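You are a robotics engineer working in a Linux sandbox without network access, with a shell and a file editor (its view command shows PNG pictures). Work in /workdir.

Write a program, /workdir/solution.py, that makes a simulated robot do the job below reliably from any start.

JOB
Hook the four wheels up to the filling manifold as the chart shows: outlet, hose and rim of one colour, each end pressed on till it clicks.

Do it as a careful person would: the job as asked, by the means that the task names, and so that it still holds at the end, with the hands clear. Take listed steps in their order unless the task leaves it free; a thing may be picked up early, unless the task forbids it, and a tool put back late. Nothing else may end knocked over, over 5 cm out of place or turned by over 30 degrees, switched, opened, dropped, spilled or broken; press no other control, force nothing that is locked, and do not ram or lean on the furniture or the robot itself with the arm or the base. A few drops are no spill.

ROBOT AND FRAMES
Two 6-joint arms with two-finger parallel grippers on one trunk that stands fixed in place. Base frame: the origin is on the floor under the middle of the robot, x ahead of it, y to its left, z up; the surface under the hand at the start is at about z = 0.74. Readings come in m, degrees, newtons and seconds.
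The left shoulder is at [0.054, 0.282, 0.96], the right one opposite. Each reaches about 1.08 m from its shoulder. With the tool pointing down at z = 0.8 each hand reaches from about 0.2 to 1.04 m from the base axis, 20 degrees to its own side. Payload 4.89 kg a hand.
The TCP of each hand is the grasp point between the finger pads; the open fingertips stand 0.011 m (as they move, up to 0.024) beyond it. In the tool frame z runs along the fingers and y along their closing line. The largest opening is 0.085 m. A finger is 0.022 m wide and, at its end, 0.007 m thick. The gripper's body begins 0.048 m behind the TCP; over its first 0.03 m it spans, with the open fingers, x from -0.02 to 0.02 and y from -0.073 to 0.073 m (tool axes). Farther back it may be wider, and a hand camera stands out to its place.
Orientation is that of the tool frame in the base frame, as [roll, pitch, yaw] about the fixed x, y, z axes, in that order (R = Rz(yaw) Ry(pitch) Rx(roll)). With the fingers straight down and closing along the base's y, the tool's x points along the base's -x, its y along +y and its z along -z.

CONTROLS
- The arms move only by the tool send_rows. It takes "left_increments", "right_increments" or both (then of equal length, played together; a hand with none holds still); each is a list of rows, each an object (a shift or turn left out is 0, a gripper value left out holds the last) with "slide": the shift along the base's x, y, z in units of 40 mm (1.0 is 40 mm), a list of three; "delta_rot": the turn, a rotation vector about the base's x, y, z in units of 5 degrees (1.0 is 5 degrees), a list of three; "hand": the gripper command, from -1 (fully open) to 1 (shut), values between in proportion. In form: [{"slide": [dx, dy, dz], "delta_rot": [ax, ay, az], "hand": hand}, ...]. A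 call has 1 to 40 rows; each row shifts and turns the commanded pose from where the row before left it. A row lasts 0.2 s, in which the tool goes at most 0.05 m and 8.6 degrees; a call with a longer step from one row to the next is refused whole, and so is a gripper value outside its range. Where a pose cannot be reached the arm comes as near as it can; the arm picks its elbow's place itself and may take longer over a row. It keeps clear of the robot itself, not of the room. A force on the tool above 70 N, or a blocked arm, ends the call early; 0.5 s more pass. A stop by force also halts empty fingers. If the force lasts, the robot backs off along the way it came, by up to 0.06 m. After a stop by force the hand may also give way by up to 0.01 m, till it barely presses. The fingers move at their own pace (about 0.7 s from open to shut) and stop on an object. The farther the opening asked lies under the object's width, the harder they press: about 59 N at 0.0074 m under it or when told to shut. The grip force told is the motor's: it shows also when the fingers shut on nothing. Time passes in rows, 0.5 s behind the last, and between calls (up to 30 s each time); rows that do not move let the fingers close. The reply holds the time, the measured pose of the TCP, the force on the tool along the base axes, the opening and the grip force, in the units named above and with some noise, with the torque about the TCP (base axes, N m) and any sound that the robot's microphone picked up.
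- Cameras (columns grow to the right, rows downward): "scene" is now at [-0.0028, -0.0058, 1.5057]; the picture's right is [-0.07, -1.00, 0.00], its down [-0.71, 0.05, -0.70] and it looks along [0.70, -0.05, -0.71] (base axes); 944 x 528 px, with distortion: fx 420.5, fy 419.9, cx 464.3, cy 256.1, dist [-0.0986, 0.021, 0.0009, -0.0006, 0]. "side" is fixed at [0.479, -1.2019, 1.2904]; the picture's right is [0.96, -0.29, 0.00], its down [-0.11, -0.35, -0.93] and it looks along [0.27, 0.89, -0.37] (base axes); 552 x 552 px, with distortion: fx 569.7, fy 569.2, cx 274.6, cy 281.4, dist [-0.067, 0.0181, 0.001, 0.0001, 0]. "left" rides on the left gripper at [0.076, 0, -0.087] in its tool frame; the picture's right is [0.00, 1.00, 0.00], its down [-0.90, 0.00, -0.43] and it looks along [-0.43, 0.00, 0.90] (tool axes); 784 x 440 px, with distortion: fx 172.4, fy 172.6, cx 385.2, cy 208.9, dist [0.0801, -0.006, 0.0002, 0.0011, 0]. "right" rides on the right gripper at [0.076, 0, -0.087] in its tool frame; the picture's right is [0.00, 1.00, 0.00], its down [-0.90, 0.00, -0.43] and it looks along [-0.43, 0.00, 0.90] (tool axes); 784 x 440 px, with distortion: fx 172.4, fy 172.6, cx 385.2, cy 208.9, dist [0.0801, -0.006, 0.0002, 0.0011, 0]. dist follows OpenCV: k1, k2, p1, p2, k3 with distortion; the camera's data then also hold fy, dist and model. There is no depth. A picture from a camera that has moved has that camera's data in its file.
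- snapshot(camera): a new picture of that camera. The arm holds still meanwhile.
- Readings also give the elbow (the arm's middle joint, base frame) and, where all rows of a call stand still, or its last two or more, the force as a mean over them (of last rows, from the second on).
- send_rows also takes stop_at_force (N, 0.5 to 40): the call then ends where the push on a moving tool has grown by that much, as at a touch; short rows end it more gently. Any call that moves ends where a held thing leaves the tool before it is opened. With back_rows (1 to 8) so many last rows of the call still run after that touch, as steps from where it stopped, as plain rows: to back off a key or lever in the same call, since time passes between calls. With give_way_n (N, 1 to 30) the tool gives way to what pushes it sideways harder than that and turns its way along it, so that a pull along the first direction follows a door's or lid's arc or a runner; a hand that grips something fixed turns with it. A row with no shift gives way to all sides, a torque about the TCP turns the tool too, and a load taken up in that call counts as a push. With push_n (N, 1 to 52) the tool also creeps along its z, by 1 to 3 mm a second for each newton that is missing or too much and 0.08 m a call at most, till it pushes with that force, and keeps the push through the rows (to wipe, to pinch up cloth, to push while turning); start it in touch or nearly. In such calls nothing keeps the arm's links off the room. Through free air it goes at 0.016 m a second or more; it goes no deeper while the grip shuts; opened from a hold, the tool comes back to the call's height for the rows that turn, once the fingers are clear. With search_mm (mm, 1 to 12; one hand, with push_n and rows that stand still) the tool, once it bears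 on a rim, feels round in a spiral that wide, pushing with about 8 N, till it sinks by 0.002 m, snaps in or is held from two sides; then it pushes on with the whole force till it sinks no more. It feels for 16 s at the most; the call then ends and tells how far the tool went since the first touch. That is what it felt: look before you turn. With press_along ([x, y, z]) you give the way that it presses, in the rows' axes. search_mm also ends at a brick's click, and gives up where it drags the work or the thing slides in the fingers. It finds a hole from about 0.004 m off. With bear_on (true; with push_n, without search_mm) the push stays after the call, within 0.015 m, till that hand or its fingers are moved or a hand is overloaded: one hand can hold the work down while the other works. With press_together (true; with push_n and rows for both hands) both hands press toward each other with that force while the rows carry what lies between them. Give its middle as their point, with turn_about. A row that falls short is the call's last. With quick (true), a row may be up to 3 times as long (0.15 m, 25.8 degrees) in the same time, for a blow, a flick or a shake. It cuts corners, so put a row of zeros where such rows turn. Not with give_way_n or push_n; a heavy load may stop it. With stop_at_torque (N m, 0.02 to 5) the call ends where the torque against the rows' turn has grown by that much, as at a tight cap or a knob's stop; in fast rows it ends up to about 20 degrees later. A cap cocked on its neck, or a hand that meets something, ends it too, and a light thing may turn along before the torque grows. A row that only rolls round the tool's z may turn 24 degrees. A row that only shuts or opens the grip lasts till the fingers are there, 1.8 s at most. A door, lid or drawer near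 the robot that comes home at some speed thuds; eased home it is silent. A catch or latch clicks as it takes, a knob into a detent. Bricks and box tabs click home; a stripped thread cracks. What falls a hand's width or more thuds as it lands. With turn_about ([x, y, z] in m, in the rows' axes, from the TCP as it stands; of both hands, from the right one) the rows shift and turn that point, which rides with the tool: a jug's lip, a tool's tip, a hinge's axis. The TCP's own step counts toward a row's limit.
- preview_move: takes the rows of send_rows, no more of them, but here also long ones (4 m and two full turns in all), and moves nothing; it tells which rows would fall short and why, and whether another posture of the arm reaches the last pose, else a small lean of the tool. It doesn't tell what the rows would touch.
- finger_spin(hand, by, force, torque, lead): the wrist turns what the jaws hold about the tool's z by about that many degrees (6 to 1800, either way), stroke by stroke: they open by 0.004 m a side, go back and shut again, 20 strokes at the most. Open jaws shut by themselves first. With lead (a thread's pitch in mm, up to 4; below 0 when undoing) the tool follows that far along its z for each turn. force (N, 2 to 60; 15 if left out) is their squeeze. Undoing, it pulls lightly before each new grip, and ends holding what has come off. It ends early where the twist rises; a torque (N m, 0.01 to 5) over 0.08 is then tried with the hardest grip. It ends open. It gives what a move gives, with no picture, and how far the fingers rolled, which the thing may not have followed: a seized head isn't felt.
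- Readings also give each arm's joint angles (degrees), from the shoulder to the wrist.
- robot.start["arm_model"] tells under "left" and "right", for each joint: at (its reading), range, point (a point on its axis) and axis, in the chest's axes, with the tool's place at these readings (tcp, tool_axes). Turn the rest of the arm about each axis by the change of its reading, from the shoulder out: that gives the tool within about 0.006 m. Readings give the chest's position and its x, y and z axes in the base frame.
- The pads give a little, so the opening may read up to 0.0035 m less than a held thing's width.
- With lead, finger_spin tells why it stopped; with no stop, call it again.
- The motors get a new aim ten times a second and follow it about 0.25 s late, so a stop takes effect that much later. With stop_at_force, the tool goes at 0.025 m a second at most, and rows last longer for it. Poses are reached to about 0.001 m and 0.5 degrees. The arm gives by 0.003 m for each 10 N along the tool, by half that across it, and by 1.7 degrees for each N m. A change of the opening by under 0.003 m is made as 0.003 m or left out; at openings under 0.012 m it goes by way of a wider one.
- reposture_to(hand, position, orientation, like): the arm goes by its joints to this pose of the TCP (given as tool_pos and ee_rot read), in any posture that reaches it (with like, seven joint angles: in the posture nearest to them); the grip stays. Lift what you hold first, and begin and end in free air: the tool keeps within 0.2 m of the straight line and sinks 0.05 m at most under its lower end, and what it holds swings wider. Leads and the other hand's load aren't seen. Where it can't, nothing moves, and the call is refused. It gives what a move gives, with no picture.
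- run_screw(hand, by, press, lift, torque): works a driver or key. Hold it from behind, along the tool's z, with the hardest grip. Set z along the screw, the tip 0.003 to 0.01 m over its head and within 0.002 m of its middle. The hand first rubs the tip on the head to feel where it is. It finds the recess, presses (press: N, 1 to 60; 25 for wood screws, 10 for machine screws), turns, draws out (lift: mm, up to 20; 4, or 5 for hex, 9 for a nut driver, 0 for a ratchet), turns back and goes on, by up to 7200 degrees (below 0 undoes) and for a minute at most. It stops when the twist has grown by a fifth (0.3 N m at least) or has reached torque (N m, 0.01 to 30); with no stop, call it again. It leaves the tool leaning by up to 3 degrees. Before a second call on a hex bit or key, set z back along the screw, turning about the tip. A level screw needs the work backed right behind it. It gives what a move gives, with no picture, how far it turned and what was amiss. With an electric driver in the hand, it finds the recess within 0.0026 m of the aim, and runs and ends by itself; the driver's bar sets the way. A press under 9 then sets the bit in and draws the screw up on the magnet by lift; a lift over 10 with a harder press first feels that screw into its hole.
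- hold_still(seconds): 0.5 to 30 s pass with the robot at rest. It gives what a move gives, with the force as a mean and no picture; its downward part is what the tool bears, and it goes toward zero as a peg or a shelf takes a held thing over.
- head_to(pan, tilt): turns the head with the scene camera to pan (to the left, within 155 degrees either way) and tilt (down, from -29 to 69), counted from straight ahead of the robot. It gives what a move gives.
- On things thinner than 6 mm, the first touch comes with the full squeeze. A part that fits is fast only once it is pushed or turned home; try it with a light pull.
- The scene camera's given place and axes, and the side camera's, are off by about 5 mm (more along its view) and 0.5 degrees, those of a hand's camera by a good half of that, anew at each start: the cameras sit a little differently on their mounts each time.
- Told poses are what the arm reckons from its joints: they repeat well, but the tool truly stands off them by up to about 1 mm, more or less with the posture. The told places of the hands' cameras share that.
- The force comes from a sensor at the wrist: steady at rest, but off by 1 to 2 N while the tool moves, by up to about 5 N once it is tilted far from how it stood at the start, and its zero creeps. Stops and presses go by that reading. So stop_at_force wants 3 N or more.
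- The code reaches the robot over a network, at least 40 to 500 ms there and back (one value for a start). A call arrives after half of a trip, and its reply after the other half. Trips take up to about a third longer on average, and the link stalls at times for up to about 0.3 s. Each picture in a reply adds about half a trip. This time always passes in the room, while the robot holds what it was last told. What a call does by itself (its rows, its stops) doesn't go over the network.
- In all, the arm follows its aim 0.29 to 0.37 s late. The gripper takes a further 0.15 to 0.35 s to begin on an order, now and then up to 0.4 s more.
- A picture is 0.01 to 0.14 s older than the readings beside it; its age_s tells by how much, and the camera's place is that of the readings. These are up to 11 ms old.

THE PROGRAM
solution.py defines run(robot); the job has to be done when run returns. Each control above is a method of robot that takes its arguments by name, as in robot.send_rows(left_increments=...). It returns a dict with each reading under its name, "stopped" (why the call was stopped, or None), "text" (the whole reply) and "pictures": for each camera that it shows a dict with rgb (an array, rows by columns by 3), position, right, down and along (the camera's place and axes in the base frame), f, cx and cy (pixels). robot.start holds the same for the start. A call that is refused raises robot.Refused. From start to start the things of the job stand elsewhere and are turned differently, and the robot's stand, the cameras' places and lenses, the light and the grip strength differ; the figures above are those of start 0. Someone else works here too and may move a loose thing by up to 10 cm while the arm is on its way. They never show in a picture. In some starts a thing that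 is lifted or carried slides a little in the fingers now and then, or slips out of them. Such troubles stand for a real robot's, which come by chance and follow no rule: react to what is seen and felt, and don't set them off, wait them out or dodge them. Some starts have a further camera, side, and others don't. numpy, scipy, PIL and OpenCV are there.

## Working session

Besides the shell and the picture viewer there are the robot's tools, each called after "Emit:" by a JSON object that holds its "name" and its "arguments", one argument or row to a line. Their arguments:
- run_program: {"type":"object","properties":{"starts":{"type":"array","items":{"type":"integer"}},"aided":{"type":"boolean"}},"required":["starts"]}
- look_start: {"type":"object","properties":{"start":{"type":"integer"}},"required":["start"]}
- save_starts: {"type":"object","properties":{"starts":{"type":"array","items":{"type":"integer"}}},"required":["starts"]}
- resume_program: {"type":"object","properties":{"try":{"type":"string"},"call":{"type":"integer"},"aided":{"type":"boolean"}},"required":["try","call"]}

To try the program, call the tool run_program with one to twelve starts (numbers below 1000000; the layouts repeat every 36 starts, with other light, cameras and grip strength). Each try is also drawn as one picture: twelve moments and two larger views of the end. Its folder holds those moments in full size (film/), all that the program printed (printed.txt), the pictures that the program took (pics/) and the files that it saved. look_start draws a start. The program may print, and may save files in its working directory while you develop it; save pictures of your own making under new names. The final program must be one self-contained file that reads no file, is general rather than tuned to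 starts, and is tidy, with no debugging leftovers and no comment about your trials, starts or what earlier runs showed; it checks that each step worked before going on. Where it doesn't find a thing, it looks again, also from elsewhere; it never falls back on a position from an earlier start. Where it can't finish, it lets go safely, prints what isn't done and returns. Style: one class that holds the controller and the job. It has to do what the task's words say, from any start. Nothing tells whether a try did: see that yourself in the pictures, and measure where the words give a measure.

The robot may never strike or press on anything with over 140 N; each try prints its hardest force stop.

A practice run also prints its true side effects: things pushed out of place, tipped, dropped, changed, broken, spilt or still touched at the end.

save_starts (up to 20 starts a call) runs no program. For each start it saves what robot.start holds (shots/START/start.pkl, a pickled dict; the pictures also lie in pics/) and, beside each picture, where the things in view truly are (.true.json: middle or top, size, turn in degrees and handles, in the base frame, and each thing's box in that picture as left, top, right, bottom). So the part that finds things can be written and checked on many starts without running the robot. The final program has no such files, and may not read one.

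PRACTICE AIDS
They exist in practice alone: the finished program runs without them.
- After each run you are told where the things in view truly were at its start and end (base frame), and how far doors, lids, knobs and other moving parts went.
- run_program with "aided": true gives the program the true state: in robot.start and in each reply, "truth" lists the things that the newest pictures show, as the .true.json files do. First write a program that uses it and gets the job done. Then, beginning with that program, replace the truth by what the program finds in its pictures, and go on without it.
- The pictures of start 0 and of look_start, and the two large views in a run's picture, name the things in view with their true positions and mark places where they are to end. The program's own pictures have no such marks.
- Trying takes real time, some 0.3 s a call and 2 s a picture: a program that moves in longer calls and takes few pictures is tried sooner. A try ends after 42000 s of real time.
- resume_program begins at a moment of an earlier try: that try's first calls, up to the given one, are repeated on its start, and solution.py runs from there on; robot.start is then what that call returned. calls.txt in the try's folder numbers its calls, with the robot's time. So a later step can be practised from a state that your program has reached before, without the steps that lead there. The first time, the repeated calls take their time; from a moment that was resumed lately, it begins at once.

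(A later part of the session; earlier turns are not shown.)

View /workdir/tmp/o.png

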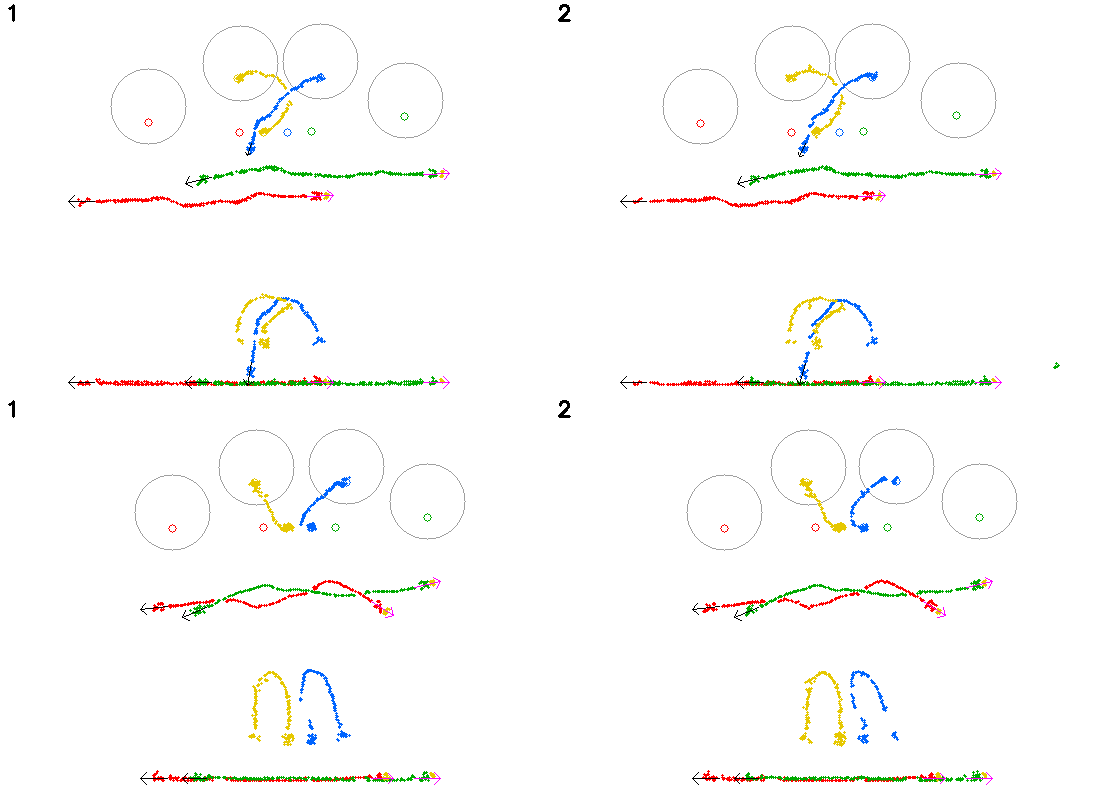

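```bash
cd /workdir; ls; ls src; wc -l src/*; cat build.sh; cat tmp/ed1.py
```

```text
build.sh
pics
runs
shots
solution.py
src
start0
tmp
a_head.py
b_vision.py
c_find.py
c_find2.py
d_arm.py
e_plan.py
f_job.py
  154 src/a_head.py
  178 src/b_vision.py
  110 src/c_find.py
  230 src/c_find2.py
   64 src/d_arm.py
  414 src/e_plan.py
  418 src/f_job.py
 1568 total
#!/bin/sh
cd /workdir
if [ "$1" = final ]; then cat src/*.py > solution.py; else cat src/*.py tmp/dev_tail.py tmp/dev_job.py > solution.py; [ -n "$1" ] && echo "$1" >> solution.py; fi
python -c "exec(open('solution.py').read())"
import re
def sub(path, old, new):
    s=open(path).read(); assert s.count(old)==1,(path,s.count(old),old[:60]); open(path,'w').write(s.replace(old,new))
def subdef(path, name, new, indent=''):
    s=open(path).read()
    m=re.search(r'^%sdef %s\(.*?(?=^%s(?:def |# ----|class |@|[A-Z_]+ = )|^def |\Z)'%(indent,name,indent), s, re.S|re.M); assert m,name
    gap='\n\n\n' if not indent else '\n\n'
    rest=s[m.end():]
    if indent and rest.startswith('def '): gap='\n\n\n'
    open(path,'w').write(s[:m.start()]+(new.strip('\n')+(gap if rest else '\n') if new else '')+rest)
```

```bash
cd /workdir; cat src/a_head.py src/b_vision.py
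```

```text
"""Hooks four wheels up to a filling manifold: outlet, hose and rim of one colour.

The hand cameras find the outlets, the valves and the hose ends by fitting their known shapes to
pictures from several places. Each end is taken with the tool leaning against its axis, stood
upright over its socket and pressed on until it is heard to snap.
"""
from collections import Counter
from functools import lru_cache
from itertools import permutations, product
from types import SimpleNamespace as Record

import cv2
import numpy as np
from scipy.ndimage import gaussian_filter1d, map_coordinates
from scipy.optimize import least_squares
from scipy.sparse.csgraph import connected_components, dijkstra, minimum_spanning_tree
from scipy.spatial import cKDTree
from scipy.spatial.transform import Rotation

UP = np.array([0.0, 0.0, 1.0])
DOWN = -UP
SIDE = {"left": 1, "right": -1}

# Paint: hue in degrees, hue tolerance as a slope, chroma of the pure paint.
PAINT = {"red": (1, 0.25, 0.60), "yellow": (47, 0.22, 0.62), "green": (138, 0.25, 0.50), "blue": (222, 0.11, 0.54)}

# Sizes of the work, in metres.
TABLE = 0.74
TYRE_RADIUS, TYRE_TOP = 0.081, TABLE + 0.046
RIM_RADIUS, RIM_TOP = 0.060, TABLE + 0.042
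VALVE_OFFSET, VALVE_TOP = 0.034, TABLE + 0.078
STEM_LENGTH = 0.056
OUTLET_PITCH, OUTLET_TOP = 0.05, TABLE + 0.068
GRIP_WIDTH, FERRULE_WIDTH, HOSE_WIDTH = 0.018, 0.0104, 0.007

# Hose ends, along their axis from the middle of the coloured grip: parts as (from, to, radius,
# material), the tip, the shoulder between grip and ferrule, and the grip's height once it is seated.
FITTING = {
    "plug": Record(tip=0.0355, shoulder=-0.0125, seated=OUTLET_TOP + 0.0205, parts=[
        (-0.032, -0.023, 0.0038, "paint"), (-0.023, -0.0125, 0.0052, "steel"), (-0.0125, 0.0125, 0.0092, "paint"),
        (0.0125, 0.0205, 0.0083, "steel"), (0.0205, 0.0355, 0.0036, "steel")]),
    "chuck": Record(tip=0.0225, shoulder=-0.0105, seated=VALVE_TOP + 0.013, parts=[
        (-0.03, -0.021, 0.0038, "paint"), (-0.021, -0.0105, 0.0052, "steel"), (-0.0105, 0.0105, 0.0092, "paint"),
        (0.0105, 0.022, 0.0085, "brass")]),
}
ENDS = list(product(PAINT, FITTING))
INNER_HOSE, OUTER_HOSE = 0.30, 0.44

CARRY = TABLE + 0.165
GOOD_FIT = 0.45
APPROACH = 0.055
OPEN, LET_GO = 0.085, 0.032
ROW_SHIFT, ROW_TURN = 0.035, 8.0

# The hand camera as built, in the tool frame: its place and its right, down and along axes.
CAMERA_PLACE = np.array([0.0757, 0.0, -0.0862])
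CAMERA_AXES = np.array([[0, 1, 0], [-0.9027, 0, -0.4303], [-0.4303, 0, 0.9027]])

# Straight edges of the open gripper's outline on its +y side, in the tool frame.
GRIPPER_EDGES = np.array([
    [[0.00778, 0.04354, 0.01196], [0.0081, 0.04946, 0.01183]],
    [[-0.00638, 0.04298, 0.01178], [0.00586, 0.04308, 0.01202]],
    [[-0.01325, 0.04381, -0.0227], [-0.01355, 0.04411, 0.00785]],
    [[0.0181, 0.02117, -0.05858], [0.01787, 0.03015, -0.0481]],
    [[0.00801, 0.00914, -0.04697], [0.00794, 0.01521, -0.04693]],
    [[0.00486, 0.00182, -0.04693], [0.00758, 0.00732, -0.04695]],
    [[0.00838, 0.05089, 0.01009], [0.00842, 0.0509, 0.00493]],
])


# ---------------------------------------------------------------- geometry

def unit(v):
    v = np.asarray(v, float)
    return v / max(np.linalg.norm(v), 1e-12)


def level(azimuth):
    """The horizontal unit vector at an azimuth in degrees."""
    return np.array([np.cos(np.radians(azimuth)), np.sin(np.radians(azimuth)), 0.0])


def azimuth_of(v):
    return np.degrees(np.arctan2(v[1], v[0]))


def wrap(angle):
    return (angle + 180) % 360 - 180


def turn(axis, degrees):
    return Rotation.from_rotvec(unit(axis) * np.radians(degrees)).as_matrix()


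def frame(z, toward_x):
    """The rotation with this z axis whose x axis lies as near as it can to toward_x."""
    z = unit(z)
    x = unit(toward_x - z * (z @ toward_x))
    return np.column_stack([x, np.cross(z, x), z])


def across(axis):
    """Two unit vectors square to the axis; the first is the one that points most upward."""
    return frame(axis, UP if abs(axis[2]) < 0.999 else level(0)).T[:2]


def at_height(point, z):
    return np.array([point[0], point[1], z])


CIRCLE = np.column_stack([np.cos(np.arange(16) * np.pi / 8), np.sin(np.arange(16) * np.pi / 8)])


def cone(origin, axis, start, end, radius, end_radius=None):
    """Points on both end circles of a round part."""
    ring = 1.013 * CIRCLE @ across(axis)
    return np.vstack([origin + axis * start + ring * radius, origin + axis * end + ring * (end_radius or radius)])


def finger_reach(opening):
    """How far the fingertips stand beyond the TCP."""
    return 0.024 - 0.013 * (max(opening - 0.01, 0) / 0.075) ** 2


def gripper_blocks(opening):
    """The gripper as blocks in the tool frame, each (z, x from, x to, y from, y to) at both its ends."""
    w, tip = opening / 2, finger_reach(opening)
    knee = -0.068 - 0.6 * (0.024 - tip)
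    finger = [
        [(tip, -0.011, 0.011, w, w + 0.007), (tip - 0.0375, -0.011, 0.011, w, w + 0.007)],
        [(tip - 0.007, -0.009, 0.009, w + 0.005, w + 0.012), (tip - 0.042, -0.011, 0.011, w + 0.005, w + 0.015)],
        [(tip - 0.041, -0.014, 0.014, w, w + 0.032), (knee, -0.014, 0.014, 0.03, 0.069 + 0.05 * w)],
        [(tip - 0.043, -0.0195, 0.0195, w, w + 0.014), (-0.062, -0.0195, 0.0195, 0.007, 0.03)],
        [(knee, -0.014, 0.014, 0.03, 0.069), (-0.095, -0.014, 0.014, 0.03, 0.045 + 0.5 * w)],
    ]
    mirrored = [[(z, x0, x1, -y1, -y0) for z, x0, x1, y0, y1 in block] for block in finger]
    return finger + mirrored + [
        [(-0.048, -0.014, 0.014, -0.022, 0.022), (-0.092, -0.022, 0.022, -0.04, 0.04)],
        [(-0.092, -0.036, 0.036, -0.036, 0.036), (-0.16, -0.036, 0.036, -0.036, 0.036)],
        [(-0.08, -0.061, -0.035, -0.019, 0.019), (-0.126, -0.061, -0.035, -0.019, 0.019)],
        [(-0.08, 0.068, 0.092, -0.021, 0.021), (-0.12, 0.04, 0.102, -0.021, 0.021)],
    ]


def block_points(block, spacing):
    """A grid of points through a block."""
    ends = np.array(block)
    counts = [int(size / spacing) + 2 for size in
              (np.ptp(ends[:, 0]), np.max(ends[:, 2] - ends[:, 1]), np.max(ends[:, 4] - ends[:, 3]))]
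    s, u, v = (g.ravel() for g in np.meshgrid(*(np.linspace(0, 1, n) for n in counts)))
    z, x0, x1, y0, y1 = (ends[0] + s[:, None] * (ends[1] - ends[0])).T
    return np.column_stack([x0 + u * (x1 - x0), y0 + v * (y1 - y0), z])


# ---------------------------------------------------------------- pictures

def lens_of(picture):
    return Record(f=picture["f"], fy=picture.get("fy", picture["f"]), cx=picture["cx"], cy=picture["cy"],
                  dist=np.array(picture.get("dist", np.zeros(5)), float))


def pixels_of(lens, local):
    """Pixels of points given in a camera's own axes; points outside its field land far off."""
    depth = np.maximum(local[..., 2], 1e-4)
    x, y = local[..., 0] / depth, local[..., 1] / depth
    r2 = x * x + y * y
    k1, k2, p1, p2, k3 = lens.dist
    gain = 1 + r2 * (k1 + r2 * (k2 + r2 * k3))
    uv = np.stack([lens.f * (x * gain + 2 * p1 * x * y + p2 * (r2 + 2 * x * x)) + lens.cx,
                   lens.fy * (y * gain + p1 * (r2 + 2 * y * y) + 2 * p2 * x * y) + lens.cy], -1)
    wide = r2 > 8
    uv[wide] = np.stack([x[wide], y[wide]], -1) / np.sqrt(r2[wide])[:, None] * 700 + (lens.cx, lens.cy)
    return uv


def project(view, points):
    return pixels_of(view.lens, (np.atleast_2d(points) - view.place) @ view.axes.T)


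def rays_of(view, uv):
    lens = view.lens
    matrix = np.array([[lens.f, 0, lens.cx], [0, lens.fy, lens.cy], [0, 0, 1]])
    flat = cv2.undistortPointsIter(np.asarray(uv, float).reshape(-1, 1, 2), matrix, lens.dist, None, None,
                                   (3, 30, 1e-8)).reshape(-1, 2)
    return np.column_stack([flat, np.ones(len(flat))]) @ view.axes


def sample(image, uv):
    """The image between its pixels; zero outside."""
    flat = uv.reshape(-1, 2)
    return map_coordinates(image, [flat[:, 1], flat[:, 0]], order=1).reshape(uv.shape[:-1])


def outline_mask(shape, outlines, grow=0):
    """The pixels inside the convex hulls of some sets of image points."""
    mask = np.zeros(shape, np.uint8)
    for uv in outlines:
        cv2.fillConvexPoly(mask, cv2.convexHull(np.round(uv * 8).astype(np.int32)), 1, shift=3)
    return cv2.dilate(mask, np.ones((2 * grow + 1, 2 * grow + 1), np.uint8)).astype(bool)


def paint_maps(rgb):
    """How much of each paint every pixel shows, and its brightness, after balancing the grey."""
    rgb = rgb.astype(np.float32)
    some = rgb[::4, ::4].reshape(-1, 3)
    grey = some[(some.max(1) < 245) & (some.min(1) > 60) & (np.ptp(some, axis=1) < 0.25 * some.max(1))]
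    if len(grey) > 100:
        rgb /= np.median(grey / grey.mean(1, keepdims=True), 0)
    red, green, blue = np.moveaxis(rgb, 2, 0)
    value = rgb.max(2)
    u, v = (red - (green + blue) / 2) / (value + 15), 0.866 * (green - blue) / (value + 15)
    maps = {}
    for colour, (hue, slope, chroma) in PAINT.items():
        pure = np.array(cv2.cvtColor(np.float32([[[hue, 1, 1]]]), cv2.COLOR_HSV2RGB)[0, 0], float)
        cos, sin = unit([pure[0] - (pure[1] + pure[2]) / 2, 0.866 * (pure[1] - pure[2])])
        along, off = u * cos + v * sin, v * cos - u * sin
        share = np.clip((along - 0.07) / (0.88 * chroma - 0.07), 0, 1) * np.clip((value - 20) / 45, 0, 1)
        maps[colour] = (share * np.exp(-(off / (0.025 + slope * np.abs(along))) ** 4)).astype(np.float32)
    return maps, value / 255


def camera_mount(pictures):
    """Where a hand camera truly sits (place and axes in the tool frame), from the open gripper's outline."""
    lens = lens_of(pictures[0])
    along = np.linspace(0, 1, 7)[None, :, None]
    half = GRIPPER_EDGES[:, None, 0] * (1 - along) + GRIPPER_EDGES[:, None, 1] * along
    edges = np.concatenate([half, half[:, ::-1] * (1, -1, 1)])

    def mount(x):
        return Record(place=CAMERA_PLACE + x[3:6], axes=Rotation.from_rotvec(x[:3]).as_matrix() @ CAMERA_AXES, lens=lens)

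    x = np.zeros(7)
    run = np.gradient(project(mount(x), edges), axis=1)
    normal = np.stack([run[..., 1], -run[..., 0]], -1) / np.linalg.norm(run, axis=-1, keepdims=True)
    greys = [picture["rgb"].max(2) / 255.0 for picture in pictures]
    for reach in (13, 5, 3):
        steps = np.arange(-reach, reach + 0.1, 0.25)
        start = project(mount(x), edges)
        lines = start[..., None, :] + steps[:, None] * normal[..., None, :]
        rise = np.array([gaussian_filter1d(sample(grey, lines), 3, order=1, mode="nearest") for grey in greys])
        weight = np.clip(rise.max(-1) / 0.025 - 0.3, 0, 1)
        peak = np.clip(rise - 0.6 * rise.max(-1, keepdims=True), 0, None) + 1e-12
        peak *= np.abs(steps - steps[rise.argmax(-1)][..., None]) < 2
        found = peak @ steps / peak.sum(-1)

        def misfit(x):
            """The last parameter is how far blur moves all edges outward."""
            off = ((project(mount(x), edges) - start) * normal).sum(-1) + x[6] - found
            return np.r_[(weight * off).ravel() / np.sqrt(len(greys)), x[:3] / 0.001, x[3:6] / 0.01, x[6]]

        x = least_squares(misfit, x, loss="soft_l1", f_scale=reach / 8, x_scale=[0.003] * 6 + [1]).x
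    return mount(x)


def tool_rotation(picture):
    return np.array([picture["right"], picture["down"], picture["along"]], float).T @ CAMERA_AXES


def make_view(picture, mount, told_place, opening):
    """A hand camera's picture with its true pose, its paint maps and what the gripper leaves open."""
    rotation = tool_rotation(picture)
    position = picture["position"] - rotation @ told_place
    view = Record(lens=mount.lens, place=position + rotation @ mount.place, axes=mount.axes @ rotation.T,
                  tool=(position, rotation))
    view.paint, view.value = paint_maps(picture["rgb"])
    blocks = [project(mount, block_points(block, 0.02)) for block in gripper_blocks(opening)[:-2]]
    view.open = (~outline_mask(view.value.shape, blocks, 1)).astype(np.float32)
    view.open[:2] = view.open[-2:] = view.open[:, :2] = view.open[:, -2:] = 0
    return view


def patch_around(view, points, images, weight):
    """The pixels around some points of a view: where they are, what the images show there, their weights."""
    uv = project(view, points)
    size = np.ptp(uv, axis=0).max()
    if size > 400:
        return None
    inside = outline_mask(weight.shape, [uv], int(3 + 0.08 * size)) & (weight > 0)
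    stride = 1 + int(np.sqrt(inside.sum() / 2500))
    rows, columns = np.nonzero(inside[::stride, ::stride])
    rows, columns = rows * stride, columns * stride
    if len(rows) < 40:
        return None
    shown = np.column_stack([image[rows, columns] for image in images])
    return Record(view=view, uv=np.column_stack([columns, rows]).astype(np.float32), weight=weight[rows, columns],
                  shown=shown, ground=np.zeros_like(shown), blur=1.6 + 0.7 * stride)


def paint_over(patch, solids):
    """What a patch would show of convex solids, each (points, values), the farthest drawn first."""
    drawn = patch.ground
    for points, values in sorted(solids, key=lambda solid: -np.linalg.norm(solid[0].mean(0) - patch.view.place)):
        hull = cv2.convexHull(project(patch.view, points).astype(np.float32))[:, 0].astype(float)
        run = np.roll(hull, -1, 0) - hull
        normal = np.column_stack([run[:, 1], -run[:, 0]]) / (np.linalg.norm(run, axis=1)[:, None] + 1e-9)
        outside = (normal @ patch.uv.T - (normal * hull).sum(1)[:, None]).max(0)
        cover = np.clip(0.5 - outside / patch.blur, 0, 1)[:, None]
        drawn = drawn + cover * (np.asarray(values) - drawn)
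    return drawn


def misfit_of(solids, patches):
    """The share, 0 to 1, of what is drawn or shown in which solids and patches differ."""
    wrong = total = 0
    for patch in patches:
        drawn = paint_over(patch, solids)
        wrong += (np.clip(np.abs(drawn - patch.shown) - 0.2, 0, 0.6) / 0.6).max(1) @ patch.weight / len(patch.uv)
        total += (np.maximum(drawn, patch.shown) - patch.ground).max(1) @ patch.weight / len(patch.uv)
    return wrong / max(total, 1e-6)


def fit_solids(solids_at, patches, spread, rounds=12):
    """Fits solids to patches. Gives the parameters (zero at first, likely within spread) and the misfit."""
    spread = np.asarray(spread, float)

    def residuals(x):
        solids = solids_at(x)
        parts = [((paint_over(patch, solids) - patch.shown) * patch.weight[:, None]).ravel() for patch in patches]
        return np.concatenate(parts + [0.5 * x / spread])

    x, steps = np.zeros(len(spread)), np.where(spread < 0.01, 0.0002, 0.01)
    for _ in range(rounds):
        now = residuals(x)
        slopes = np.column_stack([residuals(x + step) - now for step in np.diag(steps)])
        trust = 1 / np.sqrt(1 + (now / 0.4) ** 2)
        trust[-len(x):] = 1
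        move = np.linalg.solve(slopes.T @ (slopes * trust[:, None]), -slopes.T @ (now * trust))
        x = x + steps * move / max(1, np.abs(move).max() / 15)
        if np.abs(move).max() < 0.3:
            break
    return x, misfit_of(solids_at(x), patches)
```

```bash
cd /workdir; cat src/c_find.py src/c_find2.py src/d_arm.py
```

```text
# ---------------------------------------------------------------- finding the work

def seen_at(views, images, points):
    """The mean of one image for each view at some points, over the views that show them."""
    total, count = 0, 0.2
    for view, image in zip(views, images):
        uv = project(view, points)
        weight = sample(view.open, uv)
        total, count = total + weight * sample(image, uv), count + weight
    return total / count


def table_grid(z, step):
    return np.stack(np.meshgrid(np.arange(0.45, 1.25, step), np.arange(-0.8, 0.8, step), [z], indexing="ij"), -1)[:, :, 0]


def ring_mean(image, step, inner, outer):
    span = np.arange(-int(outer / step), int(outer / step) + 1) * step
    distance = np.hypot(*np.meshgrid(span, span))
    ring = ((distance >= inner) & (distance <= outer)).astype(float)
    return cv2.filter2D(image, -1, ring / ring.sum())


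def darkness(view, colour):
    return np.clip((0.42 - view.value) / 0.2, 0, 1) * (1 - view.paint[colour])


def find_wheel(views, colour):
    """The middle of the rim of this colour: a painted disc inside a dark tyre."""
    step = 0.003
    grid = table_grid(RIM_TOP, step)
    paint = seen_at(views, [view.paint[colour] for view in views], grid)
    dark = seen_at(views, [darkness(view, colour) for view in views], grid)
    score = ring_mean(paint, step, 0.04, RIM_RADIUS) * ring_mean(dark, step, RIM_RADIUS + 0.001, 0.075)
    if score.max() < 0.2:
        return None
    best = grid[np.unravel_index(score.argmax(), score.shape)]
    weight = np.clip(score - 0.9 * score.max(), 0, None) * (np.linalg.norm(grid - best, axis=-1) < 0.02)
    return np.tensordot(weight, grid, 2) / weight.sum()


def rim_mask(view, wheel, radius, grow=0):
    return outline_mask(view.value.shape, [project(view, cone(wheel, UP, 0, 0, radius))], grow)


def find_valve(views, colour, wheel):
    """The top of a wheel's valve, from its black stem against the rim."""
    dark = [darkness(view, colour) for view in views]
    inside = [view.open * rim_mask(view, wheel, RIM_RADIUS - 0.004) for view in views]
    places = np.array([wheel + radius * level(angle) for angle in range(0, 360, 3)
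                       for radius in VALVE_OFFSET + np.array([-0.003, 0, 0.003])])
    stems = places[:, None] + np.linspace(-0.015, 0.022, 8)[:, None] * UP
    score = seen_at(views, [image * mask for image, mask in zip(dark, inside)], stems).mean(1)
    start = at_height(places[score.argmax()], VALVE_TOP)

    def solids(x):
        top = start + (x[0], x[1], 0)
        return [(cone(top, DOWN, 0.011, STEM_LENGTH, 0.005, 0.0062), [1])]

    patches = [patch_around(view, solids((0, 0))[0][0], [image], mask) for view, image, mask in zip(views, dark, inside)]
    patches = [patch for patch in patches if patch]
    if len(patches) < 2:
        return None
    x, misfit = fit_solids(solids, patches, [0.004, 0.004])
    return start + (x[0], x[1], 0) if misfit < 0.8 else None


def outlet_solids(top):
    """An outlet's brass mouth and nut and its painted sleeve, with their values as (paint, brass)."""
    return [(cone(top, DOWN, 0, 0.002, 0.0085), (0, 1)), (cone(top, DOWN, 0.002, 0.016, 0.012), (1, 0)),
            (cone(top, DOWN, 0.016, 0.028, 0.0095), (0, 1))]


def find_manifold(views, wheels):
    """The middle and the direction of the row of outlets, and the top of the outlet of each colour."""
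    step = 0.003
    grid = table_grid(OUTLET_TOP - 0.008, step)
    maps = []
    for colour in PAINT:
        paint = seen_at(views, [view.paint[colour] for view in views], grid)
        paint[np.linalg.norm(grid - wheels[colour], axis=-1) < TYRE_RADIUS] = 0
        maps.append(ring_mean(paint, step, 0.008, 0.013) - ring_mean(paint, step, 0.02, 0.028))
    slots = (np.arange(4) - 1.5) * OUTLET_PITCH
    best = Record(score=0.8)
    for yaw in range(0, 180, 2):
        moved = [[np.roll(image, -np.round(slot * level(yaw)[:2] / step).astype(int), (0, 1)) for image in maps]
                 for slot in slots]
        cell = np.unravel_index(np.sum([np.max(slot, 0) for slot in moved], 0).argmax(), maps[0].shape)
        for order in permutations(range(4)):
            score = sum(moved[slot][colour][cell] for colour, slot in enumerate(order))
            if score > best.score:
                best = Record(score=score, middle=at_height(grid[cell], OUTLET_TOP), yaw=yaw, slots=slots[list(order)])
    if best.score <= 0.8:
        return None

    def tops(x):
        return best.middle + (x[0], x[1], 0) + best.slots[:, None] * level(best.yaw + np.degrees(x[2]))

    def solids(x):
        channel = dict(zip(PAINT, np.eye(4)))
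        return [(points, paint * channel[colour] + brass * channel["yellow"])
                for colour, top in zip(PAINT, tops(x)) for points, (paint, brass) in outlet_solids(top)]

    patches = [patch_around(view, np.vstack([points for points, _ in outlet_solids(top)]), view.paint.values(), view.open)
               for view in views for top in tops(np.zeros(3))]
    x, _ = fit_solids(solids, [patch for patch in patches if patch], [0.004, 0.004, 0.06])
    along = level(best.yaw + np.degrees(x[2]))
    return Record(middle=tops(x).mean(0), along=along, front=np.cross(UP, along), outlets=dict(zip(PAINT, tops(x))))


def clearance(scene, points):
    """How far points lie outside the wheels, the valves, the manifold and the hose ends that are on."""
    def outside(sideways, top):
        above = points[..., 2] - top
        return np.hypot(np.maximum(sideways, 0), np.maximum(above, 0)) + np.minimum(np.maximum(sideways, above), 0)

    def post(place, radius, top):
        return outside(np.hypot(points[..., 0] - place[0], points[..., 1] - place[1]) - radius, top)

    manifold = scene.manifold
    along = np.abs((points - manifold.middle) @ manifold.along)
    before = (points - manifold.middle) @ manifold.front
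    gaps = [outside(np.maximum(along - 0.102, np.abs(before) - 0.018), TABLE + 0.04),
            outside(np.maximum(along - 0.117, np.abs(before) - 0.026), TABLE + 0.007),
            outside(np.maximum(along - 0.008, np.abs(before + 0.033) - 0.033), TABLE + 0.032)]
    for colour in PAINT:
        gaps += [post(scene.wheels[colour], TYRE_RADIUS, TYRE_TOP), post(scene.sockets[colour, "chuck"], 0.0065, VALVE_TOP),
                 post(scene.sockets[colour, "plug"], 0.012, OUTLET_TOP)]
    for colour, kind in scene.on:
        gaps.append(post(scene.sockets[colour, kind], 0.0105, FITTING[kind].seated + 0.035))
    return np.min(gaps, 0)


def other_end(kind):
    return "chuck" if kind == "plug" else "plug"


def seated_middle(scene, colour, kind):
    return at_height(scene.sockets[colour, kind], FITTING[kind].seated)


def hose_pixels(view, scene, colour):
    """Where a view can show a hose of this colour: not where fixed things have the same colour."""
    fixed = [cone(scene.wheels[colour], UP, 0, 0, RIM_RADIUS + 0.003)]
    fixed += [cone(top, DOWN, 0, 0.03, 0.013) for (paint, kind), top in scene.sockets.items()
              if kind == "plug" and colour in (paint, "yellow")]
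    if colour == "yellow":
        fixed.append(cone(at_height(scene.manifold.middle, TABLE + 0.022), scene.manifold.front, -0.016, -0.036, 0.011))
    return view.open * ~outline_mask(view.value.shape, [project(view, points) for points in fixed], 1)


def trace_hose(views, scene, colour):
    """Points where the views agree on this colour, and how thick the painted thing is at each."""
    masks = [hose_pixels(view, scene, colour) for view in views]
    paints = [view.paint[colour] * mask for view, mask in zip(views, masks)]
    radii = [cv2.distanceTransform((paint > 0.5).astype(np.uint8), cv2.DIST_L2, 5) for paint in paints]
    near = [cv2.GaussianBlur(paint, (0, 0), 1.0) for paint in paints]
    heights = TABLE + np.arange(0.004, 0.27, 0.002)
    points, thickness = [np.zeros((0, 3))], [np.zeros(0)]
    for view, radius in zip(views, radii):
        ridge = (radius > 0) & (radius >= cv2.dilate(radius, np.ones((3, 3), np.uint8)) - 0.5)
        rows, columns = np.nonzero(ridge)
        _, some = np.unique(rows // 3 * 1000 + columns // 3, return_index=True)
        if not len(some):
            continue
        rays = rays_of(view, np.column_stack([columns[some], rows[some]]))
        rays = rays[rays[:, 2] < -0.35 * np.linalg.norm(rays, axis=1)]
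        line = view.place + rays[:, None] * ((heights - view.place[2]) / rays[:, 2:])[..., None]
        shown = seen = width = 0
        for other, mask, paint, size in zip(views, masks, near, radii):
            uv = project(other, line)
            depth = (line - other.place) @ other.axes[2]
            stretch = 1 + other.lens.dist[0] * np.minimum(((line - other.place) ** 2).sum(-1) / depth ** 2 - 1, 4)
            hit = np.minimum(sample(paint, uv) / 0.8, 1)
            shown, seen = shown + hit, seen + sample(mask, uv)
            width = width + hit * (sample(size, uv) - 0.5) * depth / other.lens.f / stretch
        width = width / (shown + 1e-6)
        score = shown / (seen + 1) - 0.3 * (heights - TABLE) + 10 * np.minimum(width, 0.008)
        score[:, :4] += 0.08
        offset = line - scene.manifold.middle
        score[(np.abs(offset @ scene.manifold.front + 0.04) > 0.35) | (np.abs(offset @ scene.manifold.along) > 0.65)] = 0
        score[clearance(scene, line) < -0.025] = 0
        best = np.arange(len(line)), score.argmax(1)
        sure = (score[best] > 0.6) & (shown[best] > 1.7)
        points.append(line[best][sure])
        thickness.append(2 * width[best][sure])
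    points, thickness = np.vstack(points), np.concatenate(thickness)
    dense = cKDTree(points).query_ball_point(points, 0.008, return_length=True) >= 4
    seats = [top for socket, top in scene.sockets.items() if socket in scene.on and socket[0] == colour]
    borne = np.any([points[:, 2] < TABLE + 0.13] + [np.linalg.norm(points - top, axis=1) < 0.26 for top in seats], 0)
    return points[dense & borne], thickness[dense & borne]


def thinned(points):
    """One point for each small cell, without those that stand alone or in small specks."""
    if not len(points):
        return points
    points = points[np.unique(np.round(points / 0.005), axis=0, return_index=True)[1]]
    _, groups = connected_components(np.linalg.norm(points[:, None] - points, axis=-1) < 0.015, directed=False)
    return points[np.bincount(groups)[groups] >= 6]


def fitting_solids(colour, kind, middle, axis):
    """A hose end's parts, with their values as (its paint, brass)."""
    yellow = int(colour == "yellow")
    values = {"paint": (1, yellow), "brass": (0.85 * yellow, 0.85), "steel": (0, 0)}
    return [(cone(middle, axis, start, end, radius), values[material]) for start, end, radius, material in FITTING[kind].parts]


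def fitting_patches(views, scene, colour, middle, axis):
    """The pixels around a hose end in each view, without those in which other things hide it."""
    patches = []
    for view in views:
        patch = patch_around(view, cone(middle, axis, -0.026, 0.028, 0.013), [view.paint[colour], view.paint["yellow"]],
                             hose_pixels(view, scene, colour))
        if patch:
            rays = rays_of(view, patch.uv)
            rays /= np.linalg.norm(rays, axis=1)[:, None]
            ranges = np.linalg.norm(middle - view.place) - np.arange(0.015, 0.1, 0.008)
            patch.weight = patch.weight * (clearance(scene, view.place + rays[:, None] * ranges[:, None]).min(1) > -0.001)
            if colour != "yellow":
                patch.ground[:, 1] = patch.shown[:, 1]
            if patch.weight.mean() > 0.3:
                patches.append(patch)
    return patches


def fit_fitting(patches, colour, kind, middle, axis, spread=(0.006, 0.006, 0.006, 0.5, 0.5), toward=None):
    """The pose of a hose end near a guess.

    The spread is along it, up (or toward a given side), sideways, and for its turns up and sideways.
    """
    up, sideways = across(axis) if toward is None else frame(axis, toward).T[:2]

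    def pose(x):
        return middle + x[:3] @ [axis, up, sideways], unit(axis + x[3:] @ [up, sideways])

    x, misfit = fit_solids(lambda x: fitting_solids(colour, kind, *pose(x)), patches, spread)
    return Record(colour=colour, kind=kind, middle=pose(x)[0], axis=pose(x)[1], misfit=misfit)


def rested(patches, fit):
    """A hose end that fits about as well lying flat on the table is taken to lie so; none reaches into the table."""
    if fit.middle[2] + 0.02 * abs(fit.axis[2]) < TABLE + GRIP_WIDTH / 2 + 0.007:
        flat = fit_fitting(patches, fit.colour, fit.kind, at_height(fit.middle, TABLE + GRIP_WIDTH / 2),
                           unit(fit.axis * (1, 1, 0)), (0.004, 1e-6, 0.004, 1e-5, 0.3))
        if flat.misfit < fit.misfit + 0.03 or abs(fit.axis[2]) < 0.07:
            return flat
    lowest = min(points[:, 2].min() for points, _ in fitting_solids(fit.colour, fit.kind, fit.middle, fit.axis)[2:])
    fit.middle = fit.middle + max(TABLE - lowest, 0) * UP
    return fit


DIRECTIONS = np.array([np.sqrt(1 - z * z) * level(137.508 * i) + z * UP for i, z in enumerate(np.linspace(-1, 1, 500))])


def fitting_near(views, scene, colour, middle):
    """The hose end that fits best about a place, whichever way it points."""
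    views = sorted(views, key=lambda view: np.linalg.norm(view.place - middle))
    tails = middle + DIRECTIONS[:, None] * np.array([-0.05, -0.04, -0.033, -0.028, -0.008, 0.008, 0.03])[:, None]
    paint = seen_at(views, [view.paint[colour] * hose_pixels(view, scene, colour) for view in views], tails)
    score = paint @ [0.4, 0.6, 0.8, 0.6, 0.5, 0.5, -0.5]
    score[middle[2] - 0.02 * np.abs(DIRECTIONS[:, 2]) < TABLE + 0.001] -= 1
    axes = []
    while len(axes) < 8:
        axes.append(DIRECTIONS[score.argmax()])
        score[DIRECTIONS @ axes[-1] > 0.9] = -9
    patches = fitting_patches(views, scene, colour, middle, axes[0])[:4]
    if len(patches) < 2:
        return None
    axis = min(axes, key=lambda axis: min(misfit_of(fitting_solids(colour, kind, middle, axis), patches) for kind in FITTING))
    patches = fitting_patches(views, scene, colour, middle, axis)[:4]
    if len(patches) < 2:
        return None
    fit = min((fit_fitting(patches, colour, kind, middle, axis) for kind in FITTING), key=lambda fit: fit.misfit)
    return rested(patches, fit) if fit.misfit < GOOD_FIT else None


def find_fittings(views, scene, colour, points, thickness):
    """The loose ends of a hose, by kind, from the thick places among its points."""
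    thick = (thickness > 0.011) & (thickness < 0.026) & (clearance(scene, points) > -0.02)
    for socket, top in scene.sockets.items():
        thick &= np.linalg.norm(points - top - 0.015 * UP * (socket in scene.on), axis=1) > 0.02
    if colour == "yellow":
        for (paint, _), fit in scene.ends.items():
            thick &= (np.linalg.norm(points - fit.middle - 0.017 * fit.axis, axis=1) > 0.012) | (paint == colour)
    points, weights = points[thick], (thickness[thick] - 0.01) ** 2
    found = {}
    for _ in range(6):
        if len(points) < 2:
            break
        near = np.linalg.norm(points[:, None] - points, axis=-1) < 0.012
        group = near[(near @ weights).argmax()]
        middle = np.average(points[group], 0, weights[group])
        rest = np.linalg.norm(points - middle, axis=1) > 0.024
        points, weights = points[rest], weights[rest]
        fit = fitting_near(views, scene, colour, middle)
        if fit and fit.misfit < found.get(fit.kind, Record(misfit=1)).misfit:
            found[fit.kind] = fit
    return found


def refit(views, scene, fit):
    """A hose end fitted anew in close views, of which a single one leaves its depth and slope; None if it is gone."""
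    alone = len(views) == 1
    spread = (0.003, 0.0001, 0.003, 0.003, 0.1) if alone else (0.004, 0.004, 0.004, 0.3, 0.3)
    toward = views[0].place - fit.middle if alone and abs(fit.axis[2]) > 0.4 else None
    for _ in range(2):
        patches = fitting_patches(views, scene, fit.colour, fit.middle, fit.axis)
        if len(patches) < len(views):
            return None
        fit = fit_fitting(patches, fit.colour, fit.kind, fit.middle, fit.axis, spread, toward)
    fit = fit if alone else rested(patches, fit)
    other = fitting_solids(fit.colour, other_end(fit.kind), fit.middle, fit.axis)
    return fit if fit.misfit < min(GOOD_FIT, misfit_of(other, patches) + 0.03) else None


def held_pose(view, fit, held):
    """Where a hose end has slid to between the fingers, in the tool frame; None if it does not show there."""
    position, rotation = view.tool

    def solids(slide):
        middle = position + rotation @ (held.middle + slide * held.axis)
        return fitting_solids(fit.colour, fit.kind, middle, rotation @ held.axis)

    in_shade = [np.minimum(2.5 * view.paint[colour], 1) for colour in (fit.colour, "yellow")]
    patch = patch_around(view, np.vstack([points for slide in (-0.008, 0.008) for points, _ in solids(slide)]),
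                         in_shade, view.open)
    if fit.colour != "yellow":
        patch.ground[:, 1] = patch.shown[:, 1]
    rough = min(np.linspace(-0.012, 0.012, 13), key=lambda slide: misfit_of(solids(slide), [patch]))
    x, misfit = fit_solids(lambda x: solids(rough + x[0]), [patch], [0.003])
    return Record(middle=held.middle + (rough + x[0]) * held.axis, axis=held.axis) if misfit < 0.72 else None


def standing(scene, colour, kind):
    """Whether the traced hose rises from right over its socket, as it does from an end that is on."""
    over = seated_middle(scene, colour, kind) + 0.055 * UP
    return (np.linalg.norm(scene.hoses[colour] - over, axis=1) < 0.03).sum() >= 3

# ---------------------------------------------------------------- the arms

def leaning(azimuth, lean):
    """The tool pointing down with its camera looking toward an azimuth, leaning that way by some degrees."""
    return turn(UP, azimuth) @ turn((0, 1, 0), -lean) @ np.diag([-1.0, 1.0, -1.0])


def posture(hand, position, rotation):
    """The arm at a pose: its wrist angles, the middles of its wrist joints and the reach it has to spare."""
    side, z = SIDE[hand], rotation[:, 2]
    last = position - 0.2418 * z
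    from_base = last - (0.06, 0.42 * side, 0.96)
    heading = azimuth_of(from_base) + side * np.degrees(np.arcsin(min(0.134 / np.hypot(*from_base[:2]), 1)))
    ahead, left = level(heading), level(heading + 90)
    link = unit(np.cross(z, left))
    middle = last - 0.1 * link
    span = np.hypot((from_base - 0.1 * link) @ ahead, middle[2] - 0.96)
    angles = np.degrees([np.radians(heading), np.arctan2(link[2], link @ ahead), np.arcsin(z @ left),
                         np.arctan2(np.cross(link, rotation[:, 0]) @ z, -link @ rotation[:, 0])])
    return Record(angles=angles, joints=np.array([last, middle, middle + 0.127 * side * left]), spare=0.817 - span)


def wrist_rotation(angles):
    """The tool's rotation at the wrist angles that posture gives."""
    heading, pitch, sway, roll = angles
    return (Rotation.from_euler("ZYX", [heading, -pitch, sway], degrees=True).as_matrix()
            @ turn(UP, roll) @ np.diag([-1.0, 1.0, -1.0]))


def reachable(hand, position, rotation, spare=0.012):
    arm = posture(hand, position, rotation)
    _, pitch, sway, roll = np.abs(arm.angles)
    return arm.spare > spare and pitch < 95 and sway < 72 and roll < 168


def within_reach(hand, pose):
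    """The pose, drawn in toward the shoulder as far as the arm's reach asks."""
    position, rotation = pose
    inward = unit(np.array([0.06, 0.42 * SIDE[hand], position[2]]) - position)
    for _ in range(60):
        if posture(hand, position, rotation).spare > 0.014:
            break
        position = position + 0.01 * inward
    return position, rotation


def between(hand, start, end, step):
    """Poses from one to another, a row apart, with the wrist's joints turning evenly."""
    first, last = posture(hand, *start).angles, posture(hand, *end).angles
    count = 1 + int(max(np.linalg.norm(end[0] - start[0]) / step, np.abs(last - first).sum() / ROW_TURN))
    return [(start[0] + (end[0] - start[0]) * part, wrist_rotation(first + (last - first) * part))
            for part in np.arange(1, count + 1) / count]


def rows_through(poses):
    return [{"slide": ((p1 - p0) / 0.04).tolist(),
             "delta_rot": (Rotation.from_matrix(r1 @ r0.T).as_rotvec(degrees=True) / 5).tolist()}
            for (p0, r0), (p1, r1) in zip(poses, poses[1:])]


def grip_value(opening):
    return float(np.interp(opening, [0, 0.0195, 0.0405, OPEN], [1, 0.55, 0.05, -1]))
```

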